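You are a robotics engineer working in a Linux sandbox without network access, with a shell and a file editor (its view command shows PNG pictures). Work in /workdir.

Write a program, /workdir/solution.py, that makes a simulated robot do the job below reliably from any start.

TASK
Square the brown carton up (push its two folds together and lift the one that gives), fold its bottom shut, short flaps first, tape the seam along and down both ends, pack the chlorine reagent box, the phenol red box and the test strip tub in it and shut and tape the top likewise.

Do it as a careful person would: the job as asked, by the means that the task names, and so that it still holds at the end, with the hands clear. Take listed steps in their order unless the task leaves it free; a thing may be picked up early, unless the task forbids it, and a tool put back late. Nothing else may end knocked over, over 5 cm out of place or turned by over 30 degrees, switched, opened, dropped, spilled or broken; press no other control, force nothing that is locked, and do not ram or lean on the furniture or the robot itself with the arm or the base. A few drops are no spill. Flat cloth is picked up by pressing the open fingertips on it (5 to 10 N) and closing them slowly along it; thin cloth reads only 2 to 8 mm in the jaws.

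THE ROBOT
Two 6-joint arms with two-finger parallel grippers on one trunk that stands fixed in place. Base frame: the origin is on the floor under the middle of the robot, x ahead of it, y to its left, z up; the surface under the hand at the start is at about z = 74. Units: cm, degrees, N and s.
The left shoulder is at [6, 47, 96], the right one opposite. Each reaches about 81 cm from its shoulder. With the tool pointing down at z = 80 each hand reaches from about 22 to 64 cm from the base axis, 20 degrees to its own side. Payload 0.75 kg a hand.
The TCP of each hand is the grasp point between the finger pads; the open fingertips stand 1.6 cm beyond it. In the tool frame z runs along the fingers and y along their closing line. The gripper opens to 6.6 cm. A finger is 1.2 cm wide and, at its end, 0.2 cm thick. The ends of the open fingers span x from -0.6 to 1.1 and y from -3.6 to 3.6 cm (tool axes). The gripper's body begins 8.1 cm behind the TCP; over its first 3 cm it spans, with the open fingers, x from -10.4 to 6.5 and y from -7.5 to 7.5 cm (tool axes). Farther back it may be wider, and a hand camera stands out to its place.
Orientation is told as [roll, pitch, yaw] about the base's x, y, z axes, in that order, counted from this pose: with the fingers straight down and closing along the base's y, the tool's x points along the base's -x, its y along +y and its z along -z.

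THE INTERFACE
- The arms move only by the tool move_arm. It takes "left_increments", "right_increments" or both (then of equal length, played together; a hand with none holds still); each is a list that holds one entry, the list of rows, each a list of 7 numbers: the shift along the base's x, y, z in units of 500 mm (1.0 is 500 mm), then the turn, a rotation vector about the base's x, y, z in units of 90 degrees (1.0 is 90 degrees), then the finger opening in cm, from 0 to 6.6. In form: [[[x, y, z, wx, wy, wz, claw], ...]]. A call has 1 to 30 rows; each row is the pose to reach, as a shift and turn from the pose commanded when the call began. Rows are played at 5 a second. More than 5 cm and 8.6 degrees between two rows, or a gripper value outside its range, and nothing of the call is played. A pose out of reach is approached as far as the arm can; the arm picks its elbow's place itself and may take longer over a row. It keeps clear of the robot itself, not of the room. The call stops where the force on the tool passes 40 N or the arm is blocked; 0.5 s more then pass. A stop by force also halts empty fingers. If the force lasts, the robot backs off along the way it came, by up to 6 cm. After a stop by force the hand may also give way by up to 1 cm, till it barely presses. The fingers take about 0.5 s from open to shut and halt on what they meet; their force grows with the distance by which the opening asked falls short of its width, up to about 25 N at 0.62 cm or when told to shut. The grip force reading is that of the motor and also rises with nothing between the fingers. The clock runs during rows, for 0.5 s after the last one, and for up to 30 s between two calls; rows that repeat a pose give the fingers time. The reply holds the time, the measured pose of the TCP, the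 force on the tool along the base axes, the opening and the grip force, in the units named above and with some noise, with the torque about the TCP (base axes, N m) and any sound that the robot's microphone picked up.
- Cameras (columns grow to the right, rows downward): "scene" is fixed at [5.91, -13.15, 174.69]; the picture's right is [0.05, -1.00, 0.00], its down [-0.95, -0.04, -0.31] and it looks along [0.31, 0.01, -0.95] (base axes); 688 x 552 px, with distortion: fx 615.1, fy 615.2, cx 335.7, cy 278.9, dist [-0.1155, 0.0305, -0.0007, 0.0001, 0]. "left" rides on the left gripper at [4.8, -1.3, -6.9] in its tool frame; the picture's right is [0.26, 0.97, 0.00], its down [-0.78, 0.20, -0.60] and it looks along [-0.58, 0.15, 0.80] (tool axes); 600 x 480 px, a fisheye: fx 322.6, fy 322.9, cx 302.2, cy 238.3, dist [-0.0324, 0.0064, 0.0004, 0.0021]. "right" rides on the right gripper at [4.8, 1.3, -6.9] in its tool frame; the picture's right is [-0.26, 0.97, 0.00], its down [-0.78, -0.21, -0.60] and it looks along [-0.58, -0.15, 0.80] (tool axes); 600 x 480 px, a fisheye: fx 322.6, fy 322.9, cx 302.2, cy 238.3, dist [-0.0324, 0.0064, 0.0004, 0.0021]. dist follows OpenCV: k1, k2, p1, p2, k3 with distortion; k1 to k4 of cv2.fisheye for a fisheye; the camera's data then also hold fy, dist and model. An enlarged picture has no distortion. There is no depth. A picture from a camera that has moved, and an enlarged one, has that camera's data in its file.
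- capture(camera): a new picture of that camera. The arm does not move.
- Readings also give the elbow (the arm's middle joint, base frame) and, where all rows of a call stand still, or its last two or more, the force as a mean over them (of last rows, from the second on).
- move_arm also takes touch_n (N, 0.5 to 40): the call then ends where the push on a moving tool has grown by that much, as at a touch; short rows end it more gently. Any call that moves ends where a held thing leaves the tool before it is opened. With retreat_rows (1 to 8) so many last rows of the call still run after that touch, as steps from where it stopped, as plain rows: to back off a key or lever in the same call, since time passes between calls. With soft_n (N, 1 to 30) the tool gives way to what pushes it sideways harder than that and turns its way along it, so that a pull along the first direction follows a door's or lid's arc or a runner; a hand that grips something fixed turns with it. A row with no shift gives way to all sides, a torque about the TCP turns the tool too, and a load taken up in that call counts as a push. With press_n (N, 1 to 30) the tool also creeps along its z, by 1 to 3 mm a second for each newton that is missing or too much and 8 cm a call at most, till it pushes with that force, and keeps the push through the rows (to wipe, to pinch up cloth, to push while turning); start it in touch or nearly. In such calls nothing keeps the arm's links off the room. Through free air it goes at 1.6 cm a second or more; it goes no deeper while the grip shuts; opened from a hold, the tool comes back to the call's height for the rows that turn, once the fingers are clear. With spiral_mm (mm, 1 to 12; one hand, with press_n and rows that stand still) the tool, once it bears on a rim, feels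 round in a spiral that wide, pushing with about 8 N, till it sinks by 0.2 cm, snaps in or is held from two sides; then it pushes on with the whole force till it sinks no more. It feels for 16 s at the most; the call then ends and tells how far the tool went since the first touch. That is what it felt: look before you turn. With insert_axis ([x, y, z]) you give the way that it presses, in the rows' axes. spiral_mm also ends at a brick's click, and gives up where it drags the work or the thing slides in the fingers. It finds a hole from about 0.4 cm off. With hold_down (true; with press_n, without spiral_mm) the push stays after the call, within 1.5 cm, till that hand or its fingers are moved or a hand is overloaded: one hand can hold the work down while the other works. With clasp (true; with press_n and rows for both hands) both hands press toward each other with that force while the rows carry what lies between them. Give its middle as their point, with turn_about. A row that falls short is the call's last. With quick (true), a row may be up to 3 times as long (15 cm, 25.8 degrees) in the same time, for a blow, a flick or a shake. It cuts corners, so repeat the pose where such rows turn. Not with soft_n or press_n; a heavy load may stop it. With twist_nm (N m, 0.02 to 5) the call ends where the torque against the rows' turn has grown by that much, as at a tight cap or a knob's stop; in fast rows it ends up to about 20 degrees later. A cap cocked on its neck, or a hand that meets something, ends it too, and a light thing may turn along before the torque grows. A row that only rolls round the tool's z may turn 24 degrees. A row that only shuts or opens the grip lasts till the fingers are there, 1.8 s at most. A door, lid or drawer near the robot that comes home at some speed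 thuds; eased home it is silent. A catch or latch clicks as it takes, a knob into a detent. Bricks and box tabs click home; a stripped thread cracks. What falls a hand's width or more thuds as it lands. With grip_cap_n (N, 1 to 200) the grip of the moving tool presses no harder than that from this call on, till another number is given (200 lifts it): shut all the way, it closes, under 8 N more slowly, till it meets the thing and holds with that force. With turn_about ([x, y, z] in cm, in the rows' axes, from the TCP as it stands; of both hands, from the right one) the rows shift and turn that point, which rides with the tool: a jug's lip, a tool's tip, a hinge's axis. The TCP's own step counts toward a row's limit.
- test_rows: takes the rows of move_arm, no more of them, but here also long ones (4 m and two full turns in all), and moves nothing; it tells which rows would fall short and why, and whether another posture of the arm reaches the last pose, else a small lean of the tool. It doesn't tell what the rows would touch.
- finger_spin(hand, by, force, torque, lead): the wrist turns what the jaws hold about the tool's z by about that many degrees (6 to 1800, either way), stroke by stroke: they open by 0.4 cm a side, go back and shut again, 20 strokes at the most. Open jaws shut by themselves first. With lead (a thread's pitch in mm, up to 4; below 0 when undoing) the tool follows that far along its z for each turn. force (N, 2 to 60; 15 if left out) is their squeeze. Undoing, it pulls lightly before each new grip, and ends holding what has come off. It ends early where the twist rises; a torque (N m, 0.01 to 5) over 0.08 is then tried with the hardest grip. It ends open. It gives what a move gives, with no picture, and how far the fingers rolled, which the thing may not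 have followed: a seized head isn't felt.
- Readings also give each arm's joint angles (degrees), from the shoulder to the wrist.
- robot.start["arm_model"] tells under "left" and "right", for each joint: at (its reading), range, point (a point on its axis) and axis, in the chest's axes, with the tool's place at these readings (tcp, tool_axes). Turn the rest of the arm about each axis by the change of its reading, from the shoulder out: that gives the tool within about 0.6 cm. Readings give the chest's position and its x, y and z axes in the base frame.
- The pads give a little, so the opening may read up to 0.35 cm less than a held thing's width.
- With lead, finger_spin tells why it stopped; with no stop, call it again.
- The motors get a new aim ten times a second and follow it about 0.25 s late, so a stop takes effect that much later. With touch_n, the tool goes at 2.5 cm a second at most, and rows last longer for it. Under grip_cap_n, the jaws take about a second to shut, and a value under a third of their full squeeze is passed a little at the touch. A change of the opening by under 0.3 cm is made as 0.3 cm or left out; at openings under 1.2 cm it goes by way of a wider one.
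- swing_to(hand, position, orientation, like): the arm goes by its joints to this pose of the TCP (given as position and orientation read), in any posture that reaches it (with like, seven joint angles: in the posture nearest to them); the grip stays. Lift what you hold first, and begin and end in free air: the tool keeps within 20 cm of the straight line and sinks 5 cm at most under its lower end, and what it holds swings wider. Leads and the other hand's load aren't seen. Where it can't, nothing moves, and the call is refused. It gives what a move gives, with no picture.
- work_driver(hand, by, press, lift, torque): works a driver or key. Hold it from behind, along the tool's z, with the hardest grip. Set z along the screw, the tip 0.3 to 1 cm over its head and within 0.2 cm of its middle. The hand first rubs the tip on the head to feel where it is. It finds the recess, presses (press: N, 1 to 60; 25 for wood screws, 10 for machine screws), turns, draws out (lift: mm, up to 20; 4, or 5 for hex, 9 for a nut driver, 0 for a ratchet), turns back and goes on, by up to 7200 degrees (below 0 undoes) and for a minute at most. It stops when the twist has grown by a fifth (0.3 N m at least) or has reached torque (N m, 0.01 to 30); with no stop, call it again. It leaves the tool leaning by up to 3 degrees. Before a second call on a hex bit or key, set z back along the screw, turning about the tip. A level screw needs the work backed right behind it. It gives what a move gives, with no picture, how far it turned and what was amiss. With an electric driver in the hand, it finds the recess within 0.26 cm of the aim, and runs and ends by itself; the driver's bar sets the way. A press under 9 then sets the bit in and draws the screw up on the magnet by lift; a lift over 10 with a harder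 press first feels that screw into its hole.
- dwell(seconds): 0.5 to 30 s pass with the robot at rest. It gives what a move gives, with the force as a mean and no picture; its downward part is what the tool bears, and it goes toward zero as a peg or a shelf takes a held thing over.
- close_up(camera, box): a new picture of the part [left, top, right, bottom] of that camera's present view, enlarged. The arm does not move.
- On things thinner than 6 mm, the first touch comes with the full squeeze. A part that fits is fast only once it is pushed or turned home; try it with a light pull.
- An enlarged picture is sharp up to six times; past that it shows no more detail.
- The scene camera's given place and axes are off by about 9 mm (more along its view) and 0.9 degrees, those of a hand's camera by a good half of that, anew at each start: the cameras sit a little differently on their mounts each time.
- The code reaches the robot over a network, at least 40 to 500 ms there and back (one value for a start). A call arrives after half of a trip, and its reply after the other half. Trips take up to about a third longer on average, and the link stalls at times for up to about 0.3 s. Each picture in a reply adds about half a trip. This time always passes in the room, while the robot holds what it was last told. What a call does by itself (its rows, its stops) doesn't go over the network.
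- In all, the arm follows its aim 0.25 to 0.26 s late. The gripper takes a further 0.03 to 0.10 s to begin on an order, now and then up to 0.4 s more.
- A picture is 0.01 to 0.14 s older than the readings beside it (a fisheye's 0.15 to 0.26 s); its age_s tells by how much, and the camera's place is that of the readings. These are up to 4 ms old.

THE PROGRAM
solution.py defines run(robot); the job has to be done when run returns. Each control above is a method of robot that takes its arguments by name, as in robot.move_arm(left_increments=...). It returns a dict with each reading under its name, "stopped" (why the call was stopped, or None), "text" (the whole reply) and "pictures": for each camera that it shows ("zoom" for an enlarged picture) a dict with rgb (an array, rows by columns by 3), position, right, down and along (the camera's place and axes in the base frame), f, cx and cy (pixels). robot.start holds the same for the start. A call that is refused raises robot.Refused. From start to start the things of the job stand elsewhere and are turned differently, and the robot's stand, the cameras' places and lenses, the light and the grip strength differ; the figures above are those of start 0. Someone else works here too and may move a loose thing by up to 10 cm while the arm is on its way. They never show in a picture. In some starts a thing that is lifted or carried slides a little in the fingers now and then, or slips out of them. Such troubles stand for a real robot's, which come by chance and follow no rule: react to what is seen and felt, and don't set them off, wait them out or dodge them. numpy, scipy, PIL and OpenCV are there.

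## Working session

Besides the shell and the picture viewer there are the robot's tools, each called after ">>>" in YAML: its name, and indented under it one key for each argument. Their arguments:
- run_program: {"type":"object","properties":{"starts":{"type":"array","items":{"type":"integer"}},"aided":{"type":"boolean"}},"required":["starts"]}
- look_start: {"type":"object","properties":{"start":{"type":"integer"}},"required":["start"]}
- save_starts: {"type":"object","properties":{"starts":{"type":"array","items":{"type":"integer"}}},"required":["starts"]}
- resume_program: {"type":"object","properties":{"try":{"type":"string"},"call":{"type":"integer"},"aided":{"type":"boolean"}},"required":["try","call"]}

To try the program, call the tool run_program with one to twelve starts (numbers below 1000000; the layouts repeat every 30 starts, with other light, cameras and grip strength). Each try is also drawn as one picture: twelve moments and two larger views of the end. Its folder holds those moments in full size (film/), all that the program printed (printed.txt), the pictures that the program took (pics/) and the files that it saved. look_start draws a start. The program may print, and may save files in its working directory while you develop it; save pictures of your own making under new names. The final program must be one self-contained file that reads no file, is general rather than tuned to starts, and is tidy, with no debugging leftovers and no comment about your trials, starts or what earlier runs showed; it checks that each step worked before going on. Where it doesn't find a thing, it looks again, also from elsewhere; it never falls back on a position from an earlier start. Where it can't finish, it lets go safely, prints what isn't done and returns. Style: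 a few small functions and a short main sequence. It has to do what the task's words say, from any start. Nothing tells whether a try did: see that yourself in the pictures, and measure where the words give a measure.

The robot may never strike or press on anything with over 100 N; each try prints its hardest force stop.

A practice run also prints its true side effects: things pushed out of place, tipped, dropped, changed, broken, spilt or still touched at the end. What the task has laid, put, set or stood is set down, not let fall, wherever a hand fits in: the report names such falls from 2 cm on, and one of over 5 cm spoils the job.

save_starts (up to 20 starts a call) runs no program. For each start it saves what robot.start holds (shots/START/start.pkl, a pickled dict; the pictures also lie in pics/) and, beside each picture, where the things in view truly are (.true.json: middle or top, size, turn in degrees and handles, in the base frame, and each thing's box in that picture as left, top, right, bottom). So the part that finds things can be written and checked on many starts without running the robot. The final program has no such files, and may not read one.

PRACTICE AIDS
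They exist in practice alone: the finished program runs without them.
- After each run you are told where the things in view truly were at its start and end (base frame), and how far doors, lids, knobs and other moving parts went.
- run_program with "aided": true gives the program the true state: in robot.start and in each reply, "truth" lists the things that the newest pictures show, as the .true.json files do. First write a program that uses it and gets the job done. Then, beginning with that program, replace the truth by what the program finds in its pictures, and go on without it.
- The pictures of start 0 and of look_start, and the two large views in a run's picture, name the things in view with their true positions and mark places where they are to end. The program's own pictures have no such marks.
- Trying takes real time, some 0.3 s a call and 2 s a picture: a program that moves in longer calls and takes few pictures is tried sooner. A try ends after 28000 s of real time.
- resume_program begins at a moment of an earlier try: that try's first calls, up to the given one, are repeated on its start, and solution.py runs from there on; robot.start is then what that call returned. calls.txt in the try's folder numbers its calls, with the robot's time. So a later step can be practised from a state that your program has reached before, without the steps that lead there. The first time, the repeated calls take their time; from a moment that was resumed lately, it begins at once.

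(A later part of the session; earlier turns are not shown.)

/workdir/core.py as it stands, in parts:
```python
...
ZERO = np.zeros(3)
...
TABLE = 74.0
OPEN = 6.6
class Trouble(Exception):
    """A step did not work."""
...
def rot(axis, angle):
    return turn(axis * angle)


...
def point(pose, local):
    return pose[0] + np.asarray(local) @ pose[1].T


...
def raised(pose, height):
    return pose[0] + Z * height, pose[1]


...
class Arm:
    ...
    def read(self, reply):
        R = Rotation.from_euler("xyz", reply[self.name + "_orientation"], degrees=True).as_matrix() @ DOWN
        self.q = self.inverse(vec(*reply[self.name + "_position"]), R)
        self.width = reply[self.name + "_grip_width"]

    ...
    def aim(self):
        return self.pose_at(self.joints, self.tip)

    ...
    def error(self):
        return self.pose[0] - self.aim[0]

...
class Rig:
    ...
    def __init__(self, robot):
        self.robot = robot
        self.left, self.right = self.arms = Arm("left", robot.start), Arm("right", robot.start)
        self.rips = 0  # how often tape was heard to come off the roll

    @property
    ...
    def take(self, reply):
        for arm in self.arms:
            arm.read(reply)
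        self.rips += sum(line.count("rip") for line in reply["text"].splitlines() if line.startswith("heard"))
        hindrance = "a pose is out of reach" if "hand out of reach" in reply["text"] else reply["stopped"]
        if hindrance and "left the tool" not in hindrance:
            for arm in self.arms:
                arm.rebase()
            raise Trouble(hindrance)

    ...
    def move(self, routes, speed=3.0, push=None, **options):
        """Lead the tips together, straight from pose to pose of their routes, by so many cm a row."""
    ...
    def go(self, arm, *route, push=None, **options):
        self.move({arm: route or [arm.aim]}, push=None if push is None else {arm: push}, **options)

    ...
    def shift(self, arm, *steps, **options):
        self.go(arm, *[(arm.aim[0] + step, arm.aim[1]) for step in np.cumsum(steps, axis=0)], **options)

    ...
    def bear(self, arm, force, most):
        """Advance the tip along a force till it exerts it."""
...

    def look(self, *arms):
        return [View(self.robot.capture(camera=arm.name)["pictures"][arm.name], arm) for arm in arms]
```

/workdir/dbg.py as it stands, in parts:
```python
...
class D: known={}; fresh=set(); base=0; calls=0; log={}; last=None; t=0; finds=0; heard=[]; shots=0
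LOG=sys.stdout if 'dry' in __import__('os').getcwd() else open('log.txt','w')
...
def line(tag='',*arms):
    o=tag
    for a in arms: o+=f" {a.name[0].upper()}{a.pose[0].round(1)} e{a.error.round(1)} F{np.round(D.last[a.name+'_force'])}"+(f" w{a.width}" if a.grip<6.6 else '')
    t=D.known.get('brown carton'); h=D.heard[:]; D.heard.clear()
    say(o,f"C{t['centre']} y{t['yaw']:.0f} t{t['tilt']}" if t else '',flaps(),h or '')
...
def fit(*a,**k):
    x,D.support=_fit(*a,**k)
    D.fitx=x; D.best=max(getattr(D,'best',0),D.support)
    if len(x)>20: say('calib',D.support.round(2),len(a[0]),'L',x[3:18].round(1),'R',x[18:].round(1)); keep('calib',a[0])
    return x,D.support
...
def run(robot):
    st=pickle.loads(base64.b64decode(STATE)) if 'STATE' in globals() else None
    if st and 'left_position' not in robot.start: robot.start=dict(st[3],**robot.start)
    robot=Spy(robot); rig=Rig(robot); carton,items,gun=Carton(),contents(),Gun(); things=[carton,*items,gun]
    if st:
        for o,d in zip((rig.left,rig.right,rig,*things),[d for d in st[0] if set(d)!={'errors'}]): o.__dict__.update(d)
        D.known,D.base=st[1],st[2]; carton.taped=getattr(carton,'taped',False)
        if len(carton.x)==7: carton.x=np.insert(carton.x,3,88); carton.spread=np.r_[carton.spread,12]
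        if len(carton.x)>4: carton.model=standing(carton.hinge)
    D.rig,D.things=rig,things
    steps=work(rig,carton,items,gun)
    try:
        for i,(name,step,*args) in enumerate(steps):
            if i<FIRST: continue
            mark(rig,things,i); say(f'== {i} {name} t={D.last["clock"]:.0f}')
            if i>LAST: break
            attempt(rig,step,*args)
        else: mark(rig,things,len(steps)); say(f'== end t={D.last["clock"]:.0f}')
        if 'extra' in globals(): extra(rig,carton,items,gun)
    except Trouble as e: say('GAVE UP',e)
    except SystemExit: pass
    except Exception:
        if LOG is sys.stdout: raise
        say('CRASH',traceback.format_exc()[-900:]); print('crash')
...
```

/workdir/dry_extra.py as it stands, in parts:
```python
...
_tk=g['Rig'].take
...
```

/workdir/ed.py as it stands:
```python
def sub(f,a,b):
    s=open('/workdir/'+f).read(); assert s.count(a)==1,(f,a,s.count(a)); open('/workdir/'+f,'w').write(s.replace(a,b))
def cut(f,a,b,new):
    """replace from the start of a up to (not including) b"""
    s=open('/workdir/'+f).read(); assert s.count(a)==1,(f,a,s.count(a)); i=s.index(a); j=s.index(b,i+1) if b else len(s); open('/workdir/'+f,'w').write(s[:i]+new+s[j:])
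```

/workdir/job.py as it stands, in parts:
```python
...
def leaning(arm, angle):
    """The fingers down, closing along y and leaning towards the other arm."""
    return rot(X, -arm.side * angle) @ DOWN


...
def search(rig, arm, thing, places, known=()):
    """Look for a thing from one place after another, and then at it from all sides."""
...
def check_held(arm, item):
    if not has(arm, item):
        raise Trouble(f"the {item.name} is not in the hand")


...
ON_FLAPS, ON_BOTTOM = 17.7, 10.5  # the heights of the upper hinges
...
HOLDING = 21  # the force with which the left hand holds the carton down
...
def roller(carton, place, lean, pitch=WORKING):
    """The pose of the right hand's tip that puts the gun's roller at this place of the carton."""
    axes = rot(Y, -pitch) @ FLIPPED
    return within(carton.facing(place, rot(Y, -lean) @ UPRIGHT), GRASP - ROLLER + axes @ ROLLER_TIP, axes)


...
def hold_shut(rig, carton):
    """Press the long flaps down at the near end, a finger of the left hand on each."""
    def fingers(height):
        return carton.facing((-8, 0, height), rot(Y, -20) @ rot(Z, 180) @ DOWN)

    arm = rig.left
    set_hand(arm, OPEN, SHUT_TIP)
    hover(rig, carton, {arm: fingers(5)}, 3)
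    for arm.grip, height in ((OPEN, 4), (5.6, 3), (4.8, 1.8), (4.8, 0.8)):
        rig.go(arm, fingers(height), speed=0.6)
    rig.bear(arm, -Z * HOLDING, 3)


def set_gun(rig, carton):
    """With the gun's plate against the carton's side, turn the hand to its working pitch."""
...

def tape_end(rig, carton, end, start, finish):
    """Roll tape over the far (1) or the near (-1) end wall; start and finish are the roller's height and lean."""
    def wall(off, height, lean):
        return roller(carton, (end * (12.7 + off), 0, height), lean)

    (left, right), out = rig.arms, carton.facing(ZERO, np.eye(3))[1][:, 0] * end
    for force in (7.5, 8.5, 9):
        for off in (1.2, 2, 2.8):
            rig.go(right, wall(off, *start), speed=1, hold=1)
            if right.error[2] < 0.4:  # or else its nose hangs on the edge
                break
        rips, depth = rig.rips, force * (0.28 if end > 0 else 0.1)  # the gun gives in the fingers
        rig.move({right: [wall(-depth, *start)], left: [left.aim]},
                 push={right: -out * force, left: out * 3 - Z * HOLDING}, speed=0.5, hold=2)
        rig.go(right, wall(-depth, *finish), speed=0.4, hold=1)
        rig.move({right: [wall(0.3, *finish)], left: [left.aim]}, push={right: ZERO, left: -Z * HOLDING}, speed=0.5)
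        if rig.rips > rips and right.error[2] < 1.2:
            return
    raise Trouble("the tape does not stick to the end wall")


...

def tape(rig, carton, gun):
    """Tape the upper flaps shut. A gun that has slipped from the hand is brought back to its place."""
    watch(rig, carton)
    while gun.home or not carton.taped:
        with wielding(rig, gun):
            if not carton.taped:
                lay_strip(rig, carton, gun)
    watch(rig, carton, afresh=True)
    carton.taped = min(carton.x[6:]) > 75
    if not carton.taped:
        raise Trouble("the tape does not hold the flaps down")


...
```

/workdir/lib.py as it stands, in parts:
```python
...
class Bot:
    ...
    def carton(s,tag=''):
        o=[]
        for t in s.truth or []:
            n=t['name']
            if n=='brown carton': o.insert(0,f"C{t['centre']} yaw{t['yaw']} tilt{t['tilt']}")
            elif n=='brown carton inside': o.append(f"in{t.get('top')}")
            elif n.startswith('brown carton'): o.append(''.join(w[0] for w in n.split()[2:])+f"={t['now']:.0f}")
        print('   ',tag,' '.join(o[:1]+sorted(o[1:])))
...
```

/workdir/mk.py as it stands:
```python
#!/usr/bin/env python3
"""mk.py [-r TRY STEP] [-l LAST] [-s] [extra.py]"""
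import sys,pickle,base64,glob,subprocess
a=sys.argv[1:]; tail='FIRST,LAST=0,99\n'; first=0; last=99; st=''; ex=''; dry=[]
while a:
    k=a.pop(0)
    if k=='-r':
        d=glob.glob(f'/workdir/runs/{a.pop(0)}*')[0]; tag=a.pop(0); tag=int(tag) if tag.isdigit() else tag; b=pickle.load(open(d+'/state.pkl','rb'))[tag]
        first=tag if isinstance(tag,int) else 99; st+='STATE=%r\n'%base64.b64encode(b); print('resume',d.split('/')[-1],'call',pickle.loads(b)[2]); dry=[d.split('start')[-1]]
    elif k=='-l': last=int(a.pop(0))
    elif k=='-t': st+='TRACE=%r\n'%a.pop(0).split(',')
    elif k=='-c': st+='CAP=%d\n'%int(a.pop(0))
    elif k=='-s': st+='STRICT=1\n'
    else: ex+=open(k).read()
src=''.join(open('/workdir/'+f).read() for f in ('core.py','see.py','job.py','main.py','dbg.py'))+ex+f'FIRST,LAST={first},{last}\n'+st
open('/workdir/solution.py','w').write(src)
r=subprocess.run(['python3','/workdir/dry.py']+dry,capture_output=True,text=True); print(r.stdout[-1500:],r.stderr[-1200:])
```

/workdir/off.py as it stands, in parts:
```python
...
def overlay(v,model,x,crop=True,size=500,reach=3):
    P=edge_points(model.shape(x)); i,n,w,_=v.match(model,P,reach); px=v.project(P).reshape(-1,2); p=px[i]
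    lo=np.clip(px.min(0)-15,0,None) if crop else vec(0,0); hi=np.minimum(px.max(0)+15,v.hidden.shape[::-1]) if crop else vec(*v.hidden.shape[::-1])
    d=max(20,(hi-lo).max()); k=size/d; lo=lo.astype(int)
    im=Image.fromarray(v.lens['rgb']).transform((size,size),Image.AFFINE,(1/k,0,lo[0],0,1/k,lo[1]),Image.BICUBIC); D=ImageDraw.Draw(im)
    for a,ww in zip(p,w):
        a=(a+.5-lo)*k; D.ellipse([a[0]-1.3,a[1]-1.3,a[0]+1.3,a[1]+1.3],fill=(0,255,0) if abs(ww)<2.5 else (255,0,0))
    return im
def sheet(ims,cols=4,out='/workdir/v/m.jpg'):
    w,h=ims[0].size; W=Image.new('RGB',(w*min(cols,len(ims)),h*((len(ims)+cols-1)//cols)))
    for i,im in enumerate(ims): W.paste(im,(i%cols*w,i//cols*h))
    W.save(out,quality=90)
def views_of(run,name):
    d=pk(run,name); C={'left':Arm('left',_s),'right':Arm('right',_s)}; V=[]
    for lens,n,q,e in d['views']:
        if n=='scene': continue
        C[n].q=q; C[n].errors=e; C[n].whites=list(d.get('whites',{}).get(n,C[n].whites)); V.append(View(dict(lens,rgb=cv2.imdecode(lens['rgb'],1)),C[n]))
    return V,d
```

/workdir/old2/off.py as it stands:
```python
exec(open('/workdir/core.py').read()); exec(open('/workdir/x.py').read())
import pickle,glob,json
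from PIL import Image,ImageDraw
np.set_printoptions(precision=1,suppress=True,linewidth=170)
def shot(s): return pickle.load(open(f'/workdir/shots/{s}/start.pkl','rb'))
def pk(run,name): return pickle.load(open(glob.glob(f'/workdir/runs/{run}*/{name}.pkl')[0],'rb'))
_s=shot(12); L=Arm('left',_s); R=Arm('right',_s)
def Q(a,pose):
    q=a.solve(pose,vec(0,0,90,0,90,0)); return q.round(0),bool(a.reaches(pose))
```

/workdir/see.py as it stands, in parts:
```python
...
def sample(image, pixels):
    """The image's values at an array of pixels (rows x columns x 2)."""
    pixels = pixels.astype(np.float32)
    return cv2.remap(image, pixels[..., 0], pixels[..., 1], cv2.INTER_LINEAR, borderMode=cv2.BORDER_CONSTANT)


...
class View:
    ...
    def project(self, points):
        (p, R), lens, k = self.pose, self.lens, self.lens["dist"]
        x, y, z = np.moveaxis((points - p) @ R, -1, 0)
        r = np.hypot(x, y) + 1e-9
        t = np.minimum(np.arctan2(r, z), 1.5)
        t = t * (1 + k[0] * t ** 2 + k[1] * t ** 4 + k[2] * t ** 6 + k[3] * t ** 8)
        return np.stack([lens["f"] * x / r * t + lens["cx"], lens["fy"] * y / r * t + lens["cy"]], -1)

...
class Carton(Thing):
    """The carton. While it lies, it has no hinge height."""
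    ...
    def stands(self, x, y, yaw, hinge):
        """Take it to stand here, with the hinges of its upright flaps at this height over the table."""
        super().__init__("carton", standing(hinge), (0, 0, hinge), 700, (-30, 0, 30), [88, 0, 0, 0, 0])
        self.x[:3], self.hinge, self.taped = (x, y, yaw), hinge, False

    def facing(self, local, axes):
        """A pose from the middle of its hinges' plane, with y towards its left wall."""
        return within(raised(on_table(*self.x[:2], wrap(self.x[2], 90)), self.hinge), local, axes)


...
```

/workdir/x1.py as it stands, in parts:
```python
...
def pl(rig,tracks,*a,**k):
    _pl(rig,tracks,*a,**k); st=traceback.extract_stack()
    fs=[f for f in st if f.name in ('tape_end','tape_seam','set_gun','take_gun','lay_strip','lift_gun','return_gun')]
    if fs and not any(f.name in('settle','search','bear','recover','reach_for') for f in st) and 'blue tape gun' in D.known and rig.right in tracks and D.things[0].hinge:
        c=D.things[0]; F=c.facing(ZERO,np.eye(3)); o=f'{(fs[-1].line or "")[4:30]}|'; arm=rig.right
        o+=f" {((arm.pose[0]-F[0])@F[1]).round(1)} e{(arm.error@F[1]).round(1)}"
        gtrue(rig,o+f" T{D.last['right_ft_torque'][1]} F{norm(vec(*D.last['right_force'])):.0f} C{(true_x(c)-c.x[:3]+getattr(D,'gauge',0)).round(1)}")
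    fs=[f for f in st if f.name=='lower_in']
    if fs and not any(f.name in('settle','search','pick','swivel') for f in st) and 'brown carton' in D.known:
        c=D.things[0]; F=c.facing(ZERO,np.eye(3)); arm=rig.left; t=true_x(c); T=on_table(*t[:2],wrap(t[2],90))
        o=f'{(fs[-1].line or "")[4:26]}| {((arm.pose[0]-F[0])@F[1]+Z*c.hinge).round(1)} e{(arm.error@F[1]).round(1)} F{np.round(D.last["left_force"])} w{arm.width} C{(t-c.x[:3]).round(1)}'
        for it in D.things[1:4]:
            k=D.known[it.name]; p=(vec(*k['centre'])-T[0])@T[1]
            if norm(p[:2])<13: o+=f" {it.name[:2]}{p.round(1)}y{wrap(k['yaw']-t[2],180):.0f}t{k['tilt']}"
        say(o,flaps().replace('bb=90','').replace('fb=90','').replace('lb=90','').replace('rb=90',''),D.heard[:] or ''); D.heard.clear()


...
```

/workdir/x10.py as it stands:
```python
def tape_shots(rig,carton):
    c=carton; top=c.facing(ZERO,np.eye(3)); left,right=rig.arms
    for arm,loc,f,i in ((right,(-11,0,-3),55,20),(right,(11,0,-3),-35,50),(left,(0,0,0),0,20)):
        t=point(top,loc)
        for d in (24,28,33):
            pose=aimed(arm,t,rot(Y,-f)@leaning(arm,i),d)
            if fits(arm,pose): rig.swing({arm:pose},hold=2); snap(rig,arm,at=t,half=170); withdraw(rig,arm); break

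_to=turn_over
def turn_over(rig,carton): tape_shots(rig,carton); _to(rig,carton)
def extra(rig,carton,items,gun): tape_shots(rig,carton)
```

View /workdir/v/m.jpg

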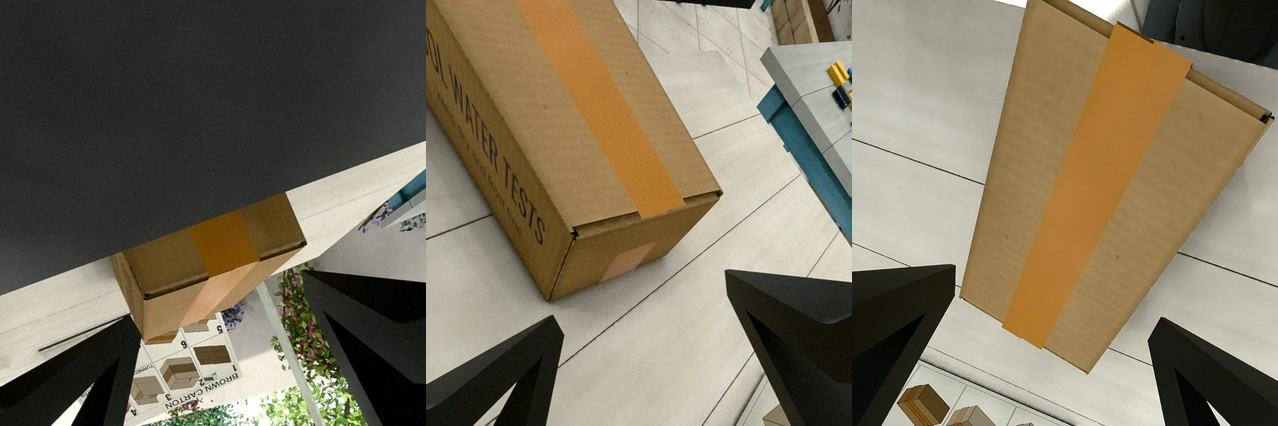

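```bash
cd /workdir; cat off.py; cat an53.py | head -40
```

```text
exec(open('/workdir/core.py').read()); exec(open('/workdir/see.py').read())
import pickle,glob,json,time
from PIL import Image,ImageDraw
np.set_printoptions(precision=2,suppress=True,linewidth=170)
def shot(s): return pickle.load(open(f'/workdir/shots/{s}/start.pkl','rb'))
def pk(run,name): return pickle.load(open(glob.glob(f'/workdir/runs/{run}*/{name}.pkl')[0],'rb'))
def truth(s):
    k={}
    for f in glob.glob(f'/workdir/shots/{s}/pics/*.true.json'): k.update({t['name']:t for t in json.load(open(f))['things']})
    return k
_s=shot(12); L=Arm('left',_s); R=Arm('right',_s)
def Q(a,pose): return a.solve(pose).round(0),bool(a.reaches(pose))
def overlay(v,model,x,crop=True,size=500,reach=3):
    P=edge_points(model.shape(x)); i,n,w,_=v.match(model,P,reach); px=v.project(P).reshape(-1,2); p=px[i]
    lo=np.clip(px.min(0)-15,0,None) if crop else vec(0,0); hi=np.minimum(px.max(0)+15,v.hidden.shape[::-1]) if crop else vec(*v.hidden.shape[::-1])
    d=max(20,(hi-lo).max()); k=size/d; lo=lo.astype(int)
    im=Image.fromarray(v.lens['rgb']).transform((size,size),Image.AFFINE,(1/k,0,lo[0],0,1/k,lo[1]),Image.BICUBIC); D=ImageDraw.Draw(im)
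    for a,ww in zip(p,w):
        a=(a+.5-lo)*k; D.ellipse([a[0]-1.3,a[1]-1.3,a[0]+1.3,a[1]+1.3],fill=(0,255,0) if abs(ww)<2.5 else (255,0,0))
    return im
def sheet(ims,cols=4,out='/workdir/v/m.jpg'):
    w,h=ims[0].size; W=Image.new('RGB',(w*min(cols,len(ims)),h*((len(ims)+cols-1)//cols)))
    for i,im in enumerate(ims): W.paste(im,(i%cols*w,i//cols*h))
    W.save(out,quality=90)
def views_of(run,name):
    d=pk(run,name); C={'left':Arm('left',_s),'right':Arm('right',_s)}; V=[]
    for lens,n,q,e in d['views']:
        if n=='scene': continue
        C[n].q=q; C[n].errors=e; C[n].whites=list(d.get('whites',{}).get(n,C[n].whites)); V.append(View(dict(lens,rgb=cv2.imdecode(lens['rgb'],1)),C[n]))
    return V,d
exec(open('off.py').read())
import re,sys
for d in sorted(glob.glob('runs/114*')):
    o=[]; step=0; first=False
    for l in open(d+'/log.txt'):
        m=re.search(r'== (\d+)',l)
        if m: step=int(m[1]); first=True
        if step in (7,14) and 'find carton lr' in l:
            n='f%04d'%int(l[1:l.index(']')]); V,k=views_of(d[5:],n); c=Carton(); c.stands(*k['x'][:3],k['hinge']); c.x=k['x'].copy(); c.x[4:6]=88; c.x[6:]=90
            true=[k['known'][f"brown carton {s} {'bottom' if step==7 else 'top'} flap"]['now'] for s in ('back','front')]
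            x,s=fit(V,c.model,c.x,c.spread)
            try: c.find(V,afresh=True); r=c.x[6:].round()
            except Trouble: r='NF'
            o.append(f'{min(true):.0f}:{s:.2f}>{r}')
    print(d[9:],*o)
```

```bash
cd /workdir; cat > an55.py <<'E'
exec(open('off.py').read())
import re,sys
ims=[]
for d in sorted(sum((glob.glob(f'runs/{a}*') for a in sys.argv[1:]),[])):
    step=0; taped=False
    for l in open(d+'/log.txt'):
        m=re.search(r'== (\d+)',l)
        if m: step=int(m[1]); taped=False
        taped|='rip' in l
        if step in (7,14) and taped and 'find carton lr' in l:
            taped=False
            n='f%04d'%int(l[1:l.index(']')]); V,k=views_of(d[5:],n); c=Carton(); c.stands(*k['x'][:3],k['hinge']); c.x=k['x'].copy(); c.x[4:]=90
            c.x,s=fit(V,c.model,c.x,np.r_[c.spread[:4],.1,.1,.1,.1])
            g=np.stack(np.meshgrid(np.arange(9,-9,-.1),np.arange(13,-13,-.1),0.15),-1)[:,:,0][...,[1,0,2]]
            a=np.mean([sample(v.colours,v.project(point(c.facing(ZERO,np.eye(3)),g))) for v in V],0)
            a=a/np.median(a[40:220,20:40].reshape(-1,3),0); im=Image.fromarray(np.clip(128+(a-1)*220,0,255).astype(np.uint8)); D=ImageDraw.Draw(im)
            for y in (66,114): D.line([y,0,y,260],fill=(0,0,255))
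            D.text((2,2),d[5:].replace('start','')+' BT'[1+(step>7)],fill=(0,0,0)); ims.append(im)
sheet(ims,7)
E
python3 an55.py 113 114 119 120
```

```text
(no output)
```

View /workdir/v/m.jpg

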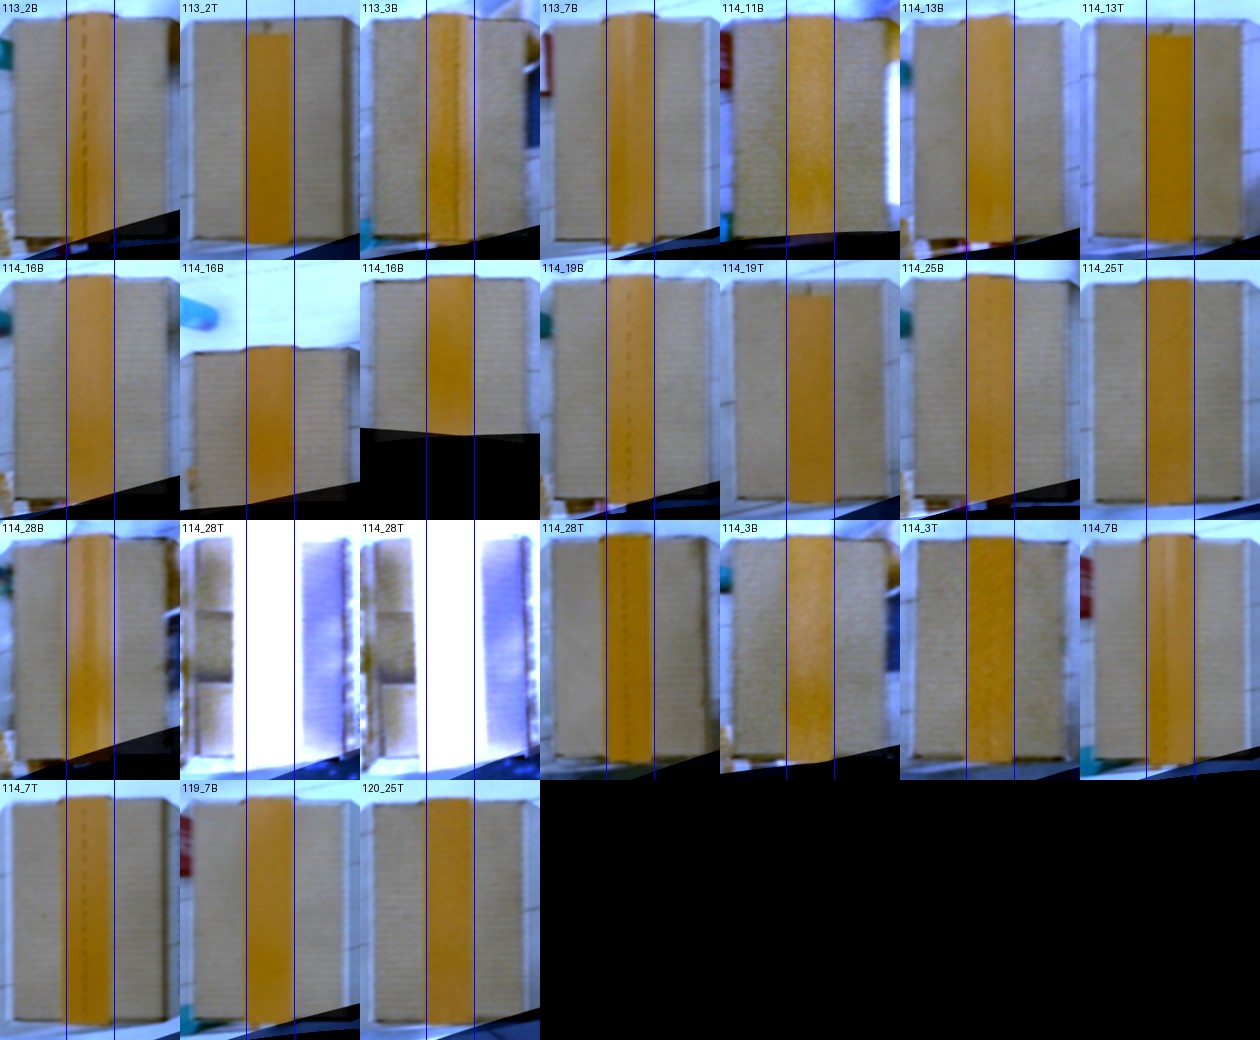

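```bash
cd /workdir; sed -n 60,71p runs/114_start25/log.txt | cut -c1-190; grep -E 'TROUB|STOP|== 1[34]' runs/114_start28/log.txt | cut -c1-200; for r in runs/114_* runs/113_start{2,3,7} runs/119* runs/12[02]*; do grep -E 'seam\(-10.8|move\(\{right: \[wall\(-depth,\| \[-' $r/log.txt | sed -E 's/.*C\[(\S+) .* ro \[(\S+) (\S+) (\S+)\] w\S+(.*)/\1 (\2 \3 \4)\5/; s/rip/r/g; s/snap/S/;s/[,\x27]//g' | tr '\n' ' '; echo ${r#runs/}; done
```

```text
[413] move({right: [wall(-depth,| [9.8 0.4 -5.3] e[-0.8 0.4 -0.3] T-0.76 F22 C[0.2 0.5 0.2] p40 k9 [-0.4 -0.2 -0.4] ro [12.9 -0.5 -6] w2.4
[414] go(right, wall(-depth, *fi| [9.5 0.7 -0.1] e[-1.1 0.7 -0.1] T-0.47 F15 C[0.1 0.5 0.2] p40 k9 [-0.4 -0.1 -0.4] ro [12.8 -0.3 -0.4] w2.4 ['rip']
[415] move({right: [wall(0.3, *f| [12.7 0.2 0] e[-0.3 0.2 0] T0.02 F19 C[0.1 0.5 0.2] p47 k1 [-0.6 -0.2 -0.7] ro [13.2 1.3 -0.6] w2.19
[416] go(right, seam(12.8, 2.6, | [9 0.2 3.3] e[-0.2 0.2 -0.4] T0.33 F17 C[0.1 0.5 0.2] p47 k1 [-0.6 -0.2 -0.6] ro [9.6 1.2 2.6] w2.19
[420] go(right, seam(1, top), sp| [1.6 -0.1 2.5] e[0.6 -0.1 0] T0.02 F14 C[0.1 0.6 0.2] p47 k1 [-0.6 -0.2 -0.6] ro [2.1 1 1.9] w2.19 ['rip', 'rip, rip, rip']
[423] go(right, seam(-10.8, top)| [-10.3 -0.1 2.5] e[0.5 -0.1 -0] T0.0 F11 C[0.1 0.5 0.2] p47 k0 [-0.6 -0.3 -0.5] ro [-9.8 1.1 1.9] w2.19 ['rip, rip, rip, rip']
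[428] go(right, seam(-11, top + | [-11.1 -0 3.1] e[-0.1 -0 -0] T0.07 F11 C[0.1 0.6 0.2] p47 k1 [-0.6 -0.3 -0.5] ro [-10.5 1.1 2.5] w2.19
[429] go(right, seam(-11.5, top | [-13.8 0.3 2.1] e[-0.5 0.3 -0.3] T0.53 F2 C[0.1 0.6 0.2] p46 k0 [-0.8 -0.2 -0.4] ro [-13 1.3 1.9] w2.19
[430] go(right, wall(1, *start),| [-14 0.2 -1.5] e[-0.3 0.2 -0.3] T0.53 F2 C[0.1 0.6 0.2] p46 k-0 [-0.7 -0.3 -0.3] ro [-13.3 1.3 -1.7] w2.19
[431] move({right: [wall(-depth,| [-11.8 0.2 -1.5] e[0.2 0.2 -0.3] T0.99 F14 C[0.1 0.6 0.2] p41 k-8 [-0.7 -0.2 -0.4] ro [-12.9 -0.4 -3.6] w2.37 ['snap, rip']
[432] go(right, wall(-depth, *fi| [-11.7 0.2 -3.9] e[0.2 0.2 0.2] T0.86 F7 C[0.1 0.6 0.2] p41 k-8 [-0.7 -0.2 -0.4] ro [-12.9 -0.4 -6.1] w2.37
[433] move({right: [wall(0.3, *f| [-13.3 0.1 -4.4] e[-0.3 0.1 -0.3] T0.24 F9 C[0.1 0.7 0.2] p40 k-8 [-0.8 -0.2 -0.4] ro [-14.6 -0.7 -6.6] w2.37
[245] STOP stopped in row 7 (right hand): the held thing left the tool; the commanded pose is now the measured one
[651] == 13 fold the long top flaps t=1175
[684] == 14 tape the top t=1254
[721] TROUBLE the carton was moved ['tape', 'lay_strip', 'hold_shut']
[768] TROUBLE the carton was moved ['tape', 'lay_strip', 'hold_shut']
-0.1 (-10.1 -0.5 1.8) [r r r] -0.1 (-12.9 -0.5 -3) [r] 114_start11
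-0.6 (-11.1 -0.5 2) [r r r] -0.1 (-13.1 -0.8 -2.2) [r] -0.5 (-11 -0.7 1.7) [r r r] -0.5 (-13.3 -1.1 -3.2) [r] 114_start13
-0.6 (-10.9 -0.7 1.9) [r r r r] -0.2 (-13.4 -0.4 -3.1) [r] -0.8 (-10.1 0.3 1.9) [r r r r] -0.1 (-13.1 0.4 -0.3) 114_start16
-0.3 (-10.5 1 1.9) [r r r] -0.2 (-13.2 0.6 -3.4) [r] -0.1 (-10.5 1.1 1.7) [r r r] -0.1 (-13.1 -0.1 -3.9) [r] 114_start19
0.1 (-9.8 1.1 1.9) [r r r r] 0.1 (-12.9 -0.4 -3.6) [S r] -0.2 (-9.7 -0.2 1.7) [r r r r] -0.2 (-13.1 0 -0.6) 114_start25
-0.4 (-10.6 0.1 2.2) [r r r] -0.1 (-13.2 -0.2 -2) [r] -0.4 (-10.4 -0.4 2) [r r r] -0.3 (-13.2 -0.8 -2.4) [r] 114_start28
-0.2 (-10.4 -0.6 1.9) [r r r r] -0.1 (-13.2 -0.5 -2.7) [r] -0 (-11.5 -0.9 1.2) [r r r] 0 (-12.9 -0.7 -2.7) [r] 114_start3
-0.2 (-10.5 0.7 2.3) [r r r] 0 (-13 0.3 -3) [r] -0.2 (-10.4 1.5 2.1) [r r r r] -0.2 (-13.2 1.1 -3.6) [r] 114_start7
-0.3 (-10.5 0.9 2.3) [r r r r] -0.2 (-13.3 -0.3 -3.5) [r] 0 (-10.3 2.2 2.2) [r r r r] 0.1 (-12.9 0.9 -3.8) [r] 113_start2
-0.3 (-10.6 -0.9 2.3) [r r r] 0.1 (-13 -0.8 -2) [r] 113_start3
-0.2 (-10.1 0.5 2.3) [r r r] 0 (-13 0.3 -3.2) [r] 113_start7
-0.4 (-10.3 1.3 1.9) [r r r r] -0.3 (-13.2 0.5 -3.7) [r] 119_start7
-0.2 (-9.5 -0.5 1.7) [r r r r] -0.2 (-13.2 -1.2 -3.4) [r] 120_start25
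-0.1 (-9.8 -0.3 1.7) [r r r r] -0.1 (-13.1 -1.1 -3.7) [r] 122_start25
```

```bash
cd /workdir; grep -h stayed runs/11[3-9]*/log.txt runs/12*/log.txt | cut -c1-120; cat > an56.py <<'E'
exec(open('off.py').read())
ims=[]
for n in ('f0709','f0710','f0711','f0712','f0708','f0755','f0756','f0757','f0758','f0759'):
    try: V,k=views_of('114_start28',n)
    except IndexError: continue
    c=Carton(); c.stands(*k['x'][:3],k['hinge']); c.x=k['x'].copy(); print(n,c.x); ims+=[overlay(v,c.model,c.x,False) for v in V]
sheet(ims,2)
E
python3 an56.py; ls runs/114_start28/f07*
```

```text
[286] stayed True 0.68 [0.4 -0.3 0.3 0.1 -0.1 0 -0 0]
[544] stayed True 0.66 [0.2 0.1 0.3 0.2 0.3 0.1 0 0.5]
[676] stayed True 0.67 [0.3 0.4 -0.4 0.9 -0.1 -0 -0 0.4]
[691] stayed True 0.57 [0.2 -0.3 1.3 -0 0.2 0 0.1 -0]
[158] stayed True 0.64 [0 0.3 -0.9 -0.3]
[196] stayed True 0.47 [-0 0.1 -0.3 0.5]
[227] stayed True 0.46 [-0 0.1 -0.3 0.1]
[263] stayed True 0.42 [-0.1 0.1 -0.2 -0.3]
[301] stayed False 0.22 [0.4 0 -0.4 -0]
[318] stayed False 0.31 [1.1 0.2 0.8 -0]
[335] stayed False 0.27 [1 0.2 0.8 -0.1]
[241] stayed True 0.65 [-0.2 0 1.1 -0.5]
[434] stayed True 0.6 [0.2 -0.2 -1.6 -0.2 0 0 -0.2 -0]
[568] stayed True 0.68 [-0 -0 0 -0 0.1 0.1 0 -0.1]
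[583] stayed True 0.66 [-0 -0 -0 -0.1 -0.1 0 0 -0.2]
[684] stayed True 0.64 [-0 -0 0 -0.1 0.1 0 0 0.1]
[699] stayed True 0.68 [-0 0 0 -0 0 0 0 -0.1]
[522] stayed True 0.57 [0.1 -0.1 -1.3 -1.5 0 0 0.1 0.1]
[259] stayed True 0.61 [0.3 0.3 -0.4 0.5]
[299] stayed True 0.63 [0.2 0 2.2 0.2 -0 0.1 -0.1 0]
[338] stayed True 0.67 [0.2 -0.4 0.6 -0.1 0 0 -0 0]
[705] stayed True 0.66 [0.2 -0.3 0.5 0 0 0 -0 0]
[317] stayed True 0.65 [0.1 -0 -1.1 0.2 0 -0 -0 0]
[296] stayed True 0.7 [0.2 0.2 -0.6 0.5 0 0 0 -0.2]
[318] stayed True 0.57 [0 -0 1.6 0.1 0 0 0 0]
[390] stayed True 0.55 [0.1 -0.6 -0.2 -0.1 0 0 -0 -0]
[455] stayed True 0.64 [0.3 0.2 -2.2 -0.9 0 0 0.3 -0.1]
[472] stayed True 0.66 [0.1 0.1 -0.7 -0.4 -0.3 -0.1 0 0.1]
[640] stayed True 0.58 [0.2 -0.3 1.1 -0.1 0.1 -0 -0 -0]
[711] stayed False 0.31 [-0.3 -0.2 -1 -0 0 0 -0 0]
[758] stayed False 0.27 [-0.1 -0.5 -1.5 -0 0 0 -0 0]
[804] stayed True 0.36 [-0.3 -0.3 -1.5 -0 0 0 -0 0]
[277] stayed True 0.67 [0.2 0.4 -1.2 0.1 -0 -0 -0.2 -0.2]
[593] stayed True 0.66 [0.2 0.2 -0.4 0.1 0 0 -0.1 0]
[545] stayed True 0.61 [0.1 -0.3 -0.3 -1.8 0 0 0.2 -0]
[736] stayed True 0.64 [-0.1 -0.2 0.9 0.6 0 0 -0.3 -0]
f0711 [ 36.8   -6.28  76.38  90.12 227.23 183.66  41.84 187.1 ]
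f0758 [ 36.76  -6.08  77.14  91.05 227.23 183.67  42.39 187.85]
runs/114_start28/f0711.pkl
runs/114_start28/f0732.pkl
runs/114_start28/f0734.pkl
runs/114_start28/f0740.pkl
runs/114_start28/f0742.pkl
runs/114_start28/f0758.pkl
runs/114_start28/f0779.pkl
runs/114_start28/f0781.pkl
runs/114_start28/f0787.pkl
runs/114_start28/f0789.pkl
```

```bash
cd /workdir; cp job.py old2/job_120.py; cp core.py old2/core_120.py; cat > e1.py <<'E'
from ed import *
sub('core.py','''        self.rips = 0  # how often tape was heard to come off the roll
''','''        self.sounds = []
''')
sub('core.py','''        self.rips += sum(line.count("rip") for line in reply["text"].splitlines() if line.startswith("heard"))
''','''        for line in reply["text"].splitlines():
            self.sounds += re.findall("rip|snap", line) if line.startswith("heard") else []
''')
sub('core.py','''    def look(self, *arms):''','''    def listen(self):
        """What the tape was heard to do since the last time: it rips off the roll, and snaps where a strip ends."""
        sounds, self.sounds = self.sounds, []
        return sounds

    def look(self, *arms):''')
sub('job.py','''    for arm.grip, height in ((OPEN, 4), (5.6, 3), (4.8, 1.8), (4.8, 0.8)):
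        rig.go''','''    for opening, height in ((OPEN, 4), (5.6, 3), (4.8, 1.8), (4.8, 0.8)):
        arm.grip = opening if min(carton.x[6:]) < 75 else OPEN  # on an earlier strip the fingers would slide
        rig.go''')
s=open('job.py').read(); a=s.index('def tape_end('); b=s.index('def tape(rig')
s=s[:a]+'''def roll_wall(rig, carton, end, force, stations):
    """Roll over the far (1) or the near (-1) end wall, through these heights and leans of the roller.

    Gives what was heard on the way to each of them.
    """
    def wall(off, height, lean):
        return roller(carton, (end * (12.7 + off), 0, height), lean)

    (left, right), out = rig.arms, carton.facing(ZERO, np.eye(3))[1][:, 0] * end
    for off in (1.2, 2, 2.8):
        rig.go(right, wall(off, *stations[0]), speed=1, hold=1)
        if right.error[2] < 0.4:  # or else the gun's nose hangs on the edge
            break
    depth, heard = force * (0.26 if end > 0 else 0.1), []  # the gun gives in the fingers
    for station in stations:
        rig.move({right: [wall(-depth, *station)], left: [left.aim]},
                 push={right: -out * force, left: out * 3 - Z * HOLDING}, speed=0.4, hold=2)
        heard.append(rig.listen())
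    rig.move({right: [wall(0.3, *stations[-1])], left: [left.aim]}, push={right: ZERO, left: -Z * HOLDING}, speed=0.5)
    return heard


def tape_far_end(rig, carton):
    """Begin the strip halfway down the far wall. Where the roller leaves the bottom's strip, the tape snaps first."""
    for force in (9.5, 10.5, 11):
        _, low, high = roll_wall(rig, carton, 1, force, [(-5.5, -2), (-2.5, 2), (0, 5)])
        if low[-1:] == ["rip"] and ("snap" in low or carton.hinge == ON_FLAPS) and "snap" not in high:
            return
    raise Trouble("the tape does not stick to the far end")


def tape_seam(rig, carton):
    """Roll the tape on along the seam, the left hand making way. Gives the roller's height there."""
    def seam(along, height, lean=11):
        return roller(carton, (along, 0, height), lean)

    def finger(*place):
        return carton.facing(place, leaning(left, 45) @ rot(Z, 135))

    left, right = rig.arms
    rig.go(right, seam(12.8, 2.6, 9), seam(11.6, 3.7), seam(9.2, 3.7), speed=0.6, hold=1)
    rig.bear(right, -Z * 8, 4)
    top = right.aim[0][2] - TABLE - carton.hinge
    rig.go(right, seam(1, top), speed=0.4, hold=1)
    rig.go(left, raised(left.aim, 3), finger(-8, 12, 5), push=ZERO)
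    rig.go(right, seam(-10, top), speed=0.4, hold=1)
    carton.x[6:], left.grip = 90, 0
    rig.go(left, finger(5, 12, 5), finger(5, 3.5, 3), finger(5, 3.5, 1), speed=2)
    rig.bear(left, -Z * HOLDING, 3)
    rig.go(right, seam(-11.6, top), speed=0.4, hold=1)
    rig.go(right, seam(-11.6, top + 0.6), push=ZERO, speed=0.5)
    rig.go(right, seam(-12, top + 0.8, 50), seam(-13.6, top, 55), speed=1.2)
    heard = rig.listen()
    if len(heard) < 5 or "snap" in heard:
        raise Trouble("the tape does not stick to the seam")
    return top


def tape_near_end(rig, carton, top):
    """Carry the strip on down the near wall."""
    for force in (7.5, 8.5, 9):
        high, low = roll_wall(rig, carton, -1, force, [(top - 3.5, 57), (top - 6.6, 57)])
        if "snap" in high + low[:not high]:
            break
        if high + low and rig.right.error[2] < 1.2:
            return
    raise Trouble("the tape does not go on down the near end")


def lay_strip(rig, carton, gun):
    """Lay one strip up the far end, along the seam and down the near end."""
    left, right = rig.arms
    hold_shut(rig, carton)
    set_gun(rig, carton)
    check_held(right, gun)
    tape_far_end(rig, carton)
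    tape_near_end(rig, carton, tape_seam(rig, carton))
    rig.go(right, roller(carton, (-14.5, 0, 0), 50), roller(carton, (-14.5, 0, 4), 45),
           roller(carton, (-8, -18, 6), 15), speed=2)
    carton.taped = True
    rig.shift(left, Z * 4, Y * 10 + Z * 3, push=ZERO)


'''+s[b:]
open('job.py','w').write(s)
sub('x1.py',"('tape_end','tape_seam'","('roll_wall','tape_seam'")
E
python3 e1.py; grep -n -E 'rip|heard' dry.py; cat dry.py
```

```text
21:        s.q=s.joints; s.width=s.grip or getattr(g['D'],'width',0)
"""Runs solution.py against a mock that only follows the commands."""
import sys,pickle,glob,os,io,json,contextlib,numpy as np,runpy
os.makedirs('/tmp/dry',exist_ok=True); os.chdir('/tmp/dry')
for s in (sys.argv[1:] or ['12']):
    g=runpy.run_path('/workdir/solution.py'); g=g['run'].__globals__; vec=g['vec']
    st=pickle.load(open(f'/workdir/shots/{int(s)%30}/start.pkl','rb')); known=json.load(open('/workdir/v/layouts.json'))[str(int(s)%30)]
    class Mock:
        Refused=ZeroDivisionError
        def __init__(s): s.start=dict(st,truth=[])
        def __getattr__(s,n):
            def f(**k):
                for v in (k.get('left_increments'),k.get('right_increments')):
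                    if v:
                        a=np.vstack([np.zeros(7),v[0]]); r=g['Rotation'].from_rotvec(a[:,3:6]*90,degrees=True)
                        assert np.linalg.norm(np.diff(a[:,:3],axis=0),axis=1).max()*50<5 and np.degrees((r[1:]*r[:-1].inv()).magnitude()).max()<8.6,'row too long'
                return dict(s.start,stopped=None,text='',pictures=dict(st['pictures'],zoom=st['pictures']['scene']))
            return f
    rd=g['Arm'].read
    def read(s,r):
        if not hasattr(s,'joints'): return rd(s,r)
        s.q=s.joints; s.width=s.grip or getattr(g['D'],'width',0)
    g['Arm'].read=read
    def find(th,views,*a,**k):
        if not th.x[:2].any(): th.x[:3]=known[th.name]
        if hasattr(th,'width'): g['D'].width=th.width
        if th.name=='carton' and len(th.x)==4 and g['D'].calls>getattr(g['D'],'bore',1e9): th.x[:3]=44.2,-1,-2
        import traceback
        if th.name=='carton' and len(th.x)==4 and th.x[3]<6 and 'square' in [f.name for f in traceback.extract_stack()]:
            g['D'].sq=getattr(g['D'],'sq',0)+1
            if g['D'].sq>3: th.x[3]=10
        return 0
    g['Thing'].find=find
    g['Thing'].stayed=lambda *a:True
    def guesses(th,views,*a): find(th,views); return [th.x]
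    g['Thing'].guesses=guesses
    def bear(rig,arm,force,most,**k): rig.go(arm,push=force); g['D'].bore=g['D'].calls
    g['Rig'].bear=bear
    g['Rig'].look=lambda s,*c:[]
    g['fit']=lambda v,m,x,*a,**k:(np.array(x,float),1)
    g['keep']=lambda *a,**k:0; g['snap']=g['scene']=g['gtrue']=lambda *a,**k:0; g['STRICT']=1
    if os.path.exists('/workdir/dry_extra.py'): exec(open('/workdir/dry_extra.py').read())
    o=io.StringIO()
    g['LOG']=o
    try:
        with contextlib.redirect_stdout(o): g['run'](Mock())
    finally:
        L=o.getvalue().split('\n'); bad=[l for l in L if any(w in l for w in ('CRASH','RANGE','TROUBLE','GAVE','CLEAR'))]
        if os.environ.get('VERBOSE'): print(o.getvalue())
        print(s,'dry',[l for l in L if '==' in l][-1:],*bad[:5],sep='\n ' if bad else ' ')
```

```bash
cd /workdir; cat > e1.py <<'E'
from ed import *
sub('job.py','''        if "snap" in high + low[:not high]:
            break
        if high + low and rig.right.error[2] < 1.2:
''','''        heard = high or low[:1]
        if "snap" in heard:
            break
        if heard and rig.right.error[2] < 1.2:
''')
E
python3 e1.py; cat dry_extra.py
```

```text
_pl=g['_play']
def pl(rig,tracks,*a,**k):
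    import traceback
    who=[f.name for f in traceback.extract_stack()]
    if 'swing' in who:
      for arm,rows in tracks.items():
        for q in rows:
            pose=arm.pose_at(q); P=np.vstack([g['point'](pose,g['BODY']),g['point'](pose,[[0,3.4,1.6],[0,-3.4,1.6]])]); x,y,z=P.T
            lim=79.5 if 'calibrate' in who else 79.2
            if z.min()<lim or ((x<19)&(z<84.2)).any() or ((x>61)&(y<10)&(z<75+(x-59)*1.3)).any():
                g['say']('CLEAR',arm.name,who[-5:-2],pose[0].round(1),z.min().round(1),x.min().round(1),x.max().round(1)); break
    return _pl(rig,tracks,*a,**k)
g['_play']=pl

_pl2=g['_play']
def pl2(rig,tracks,*a,**k):
    import traceback
    who=[f.name for f in traceback.extract_stack()]; c=g['D'].things[0]
    if 'swing' in who and c.x[:2].any():
      B=c.model.shape(c.x).reshape(-1,3); Bl=(B-c.pose[0])@c.pose[1]; lo,hi=Bl.min(0)-0.8,Bl.max(0)+0.8
      for arm,rows in tracks.items():
        for q in rows:
            pose=arm.pose_at(q); w=arm.grip/2+0.2
            P=np.vstack([g['point'](pose,g['edge_points'](g['BODY'][None]).reshape(-1,3)),g['point'](pose,[[0,s*w,z] for s in(1,-1) for z in (1.6,-2,-5)])]); P=(P-c.pose[0])@c.pose[1]
            if ((P>lo)&(P<hi)).all(1).any(): g['say']('CLEAR carton',arm.name,who[-6:-2],pose[0].round(1)); break
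    return _pl2(rig,tracks,*a,**k)
g['_play']=pl2

_tk=g['Rig'].take
def tk(rig,reply):
    _tk(rig,reply); rig.rips+=3
g['Rig'].take=tk
def filled(rig,carton):
    arm=rig.left; rig.swing({arm: g['aimed'](arm, vec(*carton.x[:2] - (1, 0), 78), g['rot'](g['Y'], 10) @ g['leaning'](arm, 12), 27)})
    g['D'].fl=getattr(g['D'],'fl',0)+1
    return (0 if g['D'].fl%2 else 20)
g['filled']=filled
```

```bash
cd /workdir; cat > e1.py <<'E'
from ed import *
sub('dry_extra.py','''_tk=g['Rig'].take
def tk(rig,reply):
    _tk(rig,reply); rig.rips+=3
g['Rig'].take=tk
''','''_rw=g['roll_wall']
def rw(rig,carton,end,*a):
    h=_rw(rig,carton,end,*a); return [[],['snap','rip'],[]] if end>0 else [['rip'],[]]
g['roll_wall']=rw; g['Rig'].listen=lambda rig:['rip']*6
''')
sub('dbg.py',"carton.taped=getattr(carton,'taped',False)","carton.taped=getattr(carton,'taped',False); rig.sounds=[]")
E
python3 e1.py; cat > x13.py <<'E'
_tn=tape_near_end
def tape_near_end(rig,carton,top):
    _tn(rig,carton,top); D.n=getattr(D,'n',0)+1
    if D.n==1 and LOG is not sys.stdout: raise Trouble('forced')
E
python3 mk.py -r 114_start25 14 -c 300 x1.py x10.py x13.py
```

```text
resume 114_start25 call 661
25 dry ['[723] == end t=0']
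 
```

>>> resume_program:
  try: "114_start25"
  call: 661
  aided: true

```text
start 25: the program ran to its end; ended at 1853 s after 302 calls; force stops 0; side effects: test gun is still touched; picture: runs/123_start25/film.png
truly, at the start (base frame, cm): brown carton middle [44.2, -10.9, 74.2], turned -81.0 degrees; chlorine reagent box middle [30.1, 6.3, 75.7], turned 69.0 degrees; brown carton inside top [39.8, -11.6, 81.8], turned -81.0 degrees; phenol red box middle [43.1, 17.0, 75.5], turned 9.0 degrees; test strip tub middle [53.7, 19.9, 76.2], turned 125.0 degrees; brown carton back bottom flap middle [37.8, -27.1, 75.1], turned to 0.0 degrees (shut 90.0, open 0.0); brown carton front bottom flap middle [35.5, -12.3, 74.2], turned to 0.0 degrees (shut 90.0, open 0.0); brown carton back wall middle [46.6, -25.7, 75.1], turned to 178.0 degrees (shut 90.0, open 0.0); brown carton left bottom flap middle [35.3, -8.8, 74.8], turned to 0.0 degrees (shut 90.0, open 0.0); brown carton left wall middle [43.7, -7.4, 74.8], turned to 2.0 degrees (shut 90.0, open 0.0); brown carton back top flap middle [55.4, -24.3, 75.1], turned to 0.0 degrees (shut 90.0, open 0.0); brown carton front top flap middle [53.0, -9.5, 74.2], turned to 0.0 degrees (shut 90.0, open 0.0); brown carton left top flap middle [52.1, -6.1, 74.8], turned to 0.0 degrees (shut 90.0, open 0.0)
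truly, at the end (base frame, cm): brown carton middle [36.8, 2.1, 79.2], turned -10.0 degrees; brown carton inside top [35.6, -5.4, 74.8], turned -10.0 degrees; blue tape gun middle [39.9, -46.2, 97.8], turned 38.0 degrees; brown carton left top flap middle [28.4, -4.2, 83.9], turned to 90.0 degrees (shut 90.0, open 0.0); brown carton front top flap middle [36.2, -1.6, 84.3], turned to 90.2 degrees (shut 90.0, open 0.0); brown carton back top flap middle [35.1, -9.3, 84.3], turned to 90.3 degrees (shut 90.0, open 0.0); brown carton left wall middle [24.6, -3.6, 79.2], turned to 89.3 degrees (shut 90.0, open 0.0); brown carton right top flap middle [42.9, -6.7, 83.9], turned to 90.0 degrees (shut 90.0, open 0.0); brown carton back wall middle [34.5, -13.0, 79.2], turned to 90.7 degrees (shut 90.0, open 0.0); brown carton back bottom flap middle [35.1, -9.3, 74.2], turned to 90.0 degrees (shut 90.0, open 0.0); brown carton right wall middle [46.7, -7.3, 79.2], turned to 89.3 degrees (shut 90.0, open 0.0)
truly, parts that move: brown carton back bottom flap turns from 90 (shut) to 0 (open) degrees: 0 at the start, 0 to 90 on the way, 90 at the end; brown carton front bottom flap turns from 90 (shut) to 0 (open) degrees: 0 at the start, 0 to 90 on the way, 90 at the end; brown carton back wall turns from 90 (shut) to 0 (open) degrees: 178 at the start, 90.7 to 178 on the way, 90.7 at the end; brown carton left bottom flap turns from 90 (shut) to 0 (open) degrees: 0 at the start, 0 to 0 on the way, 0 at the end; brown carton left wall turns from 90 (shut) to 0 (open) degrees: 2 at the start, 2 to 89.3 on the way, 89.3 at the end; brown carton back top flap turns from 90 (shut) to 0 (open) degrees: 0 at the start, 0 to 90.4 on the way, 90.3 at the end; brown carton front top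 flap turns from 90 (shut) to 0 (open) degrees: 0 at the start, 0 to 90.3 on the way, 90.2 at the end; brown carton left top flap turns from 90 (shut) to 0 (open) degrees: 0 at the start, 0 to 91 on the way, 90 at the end
```

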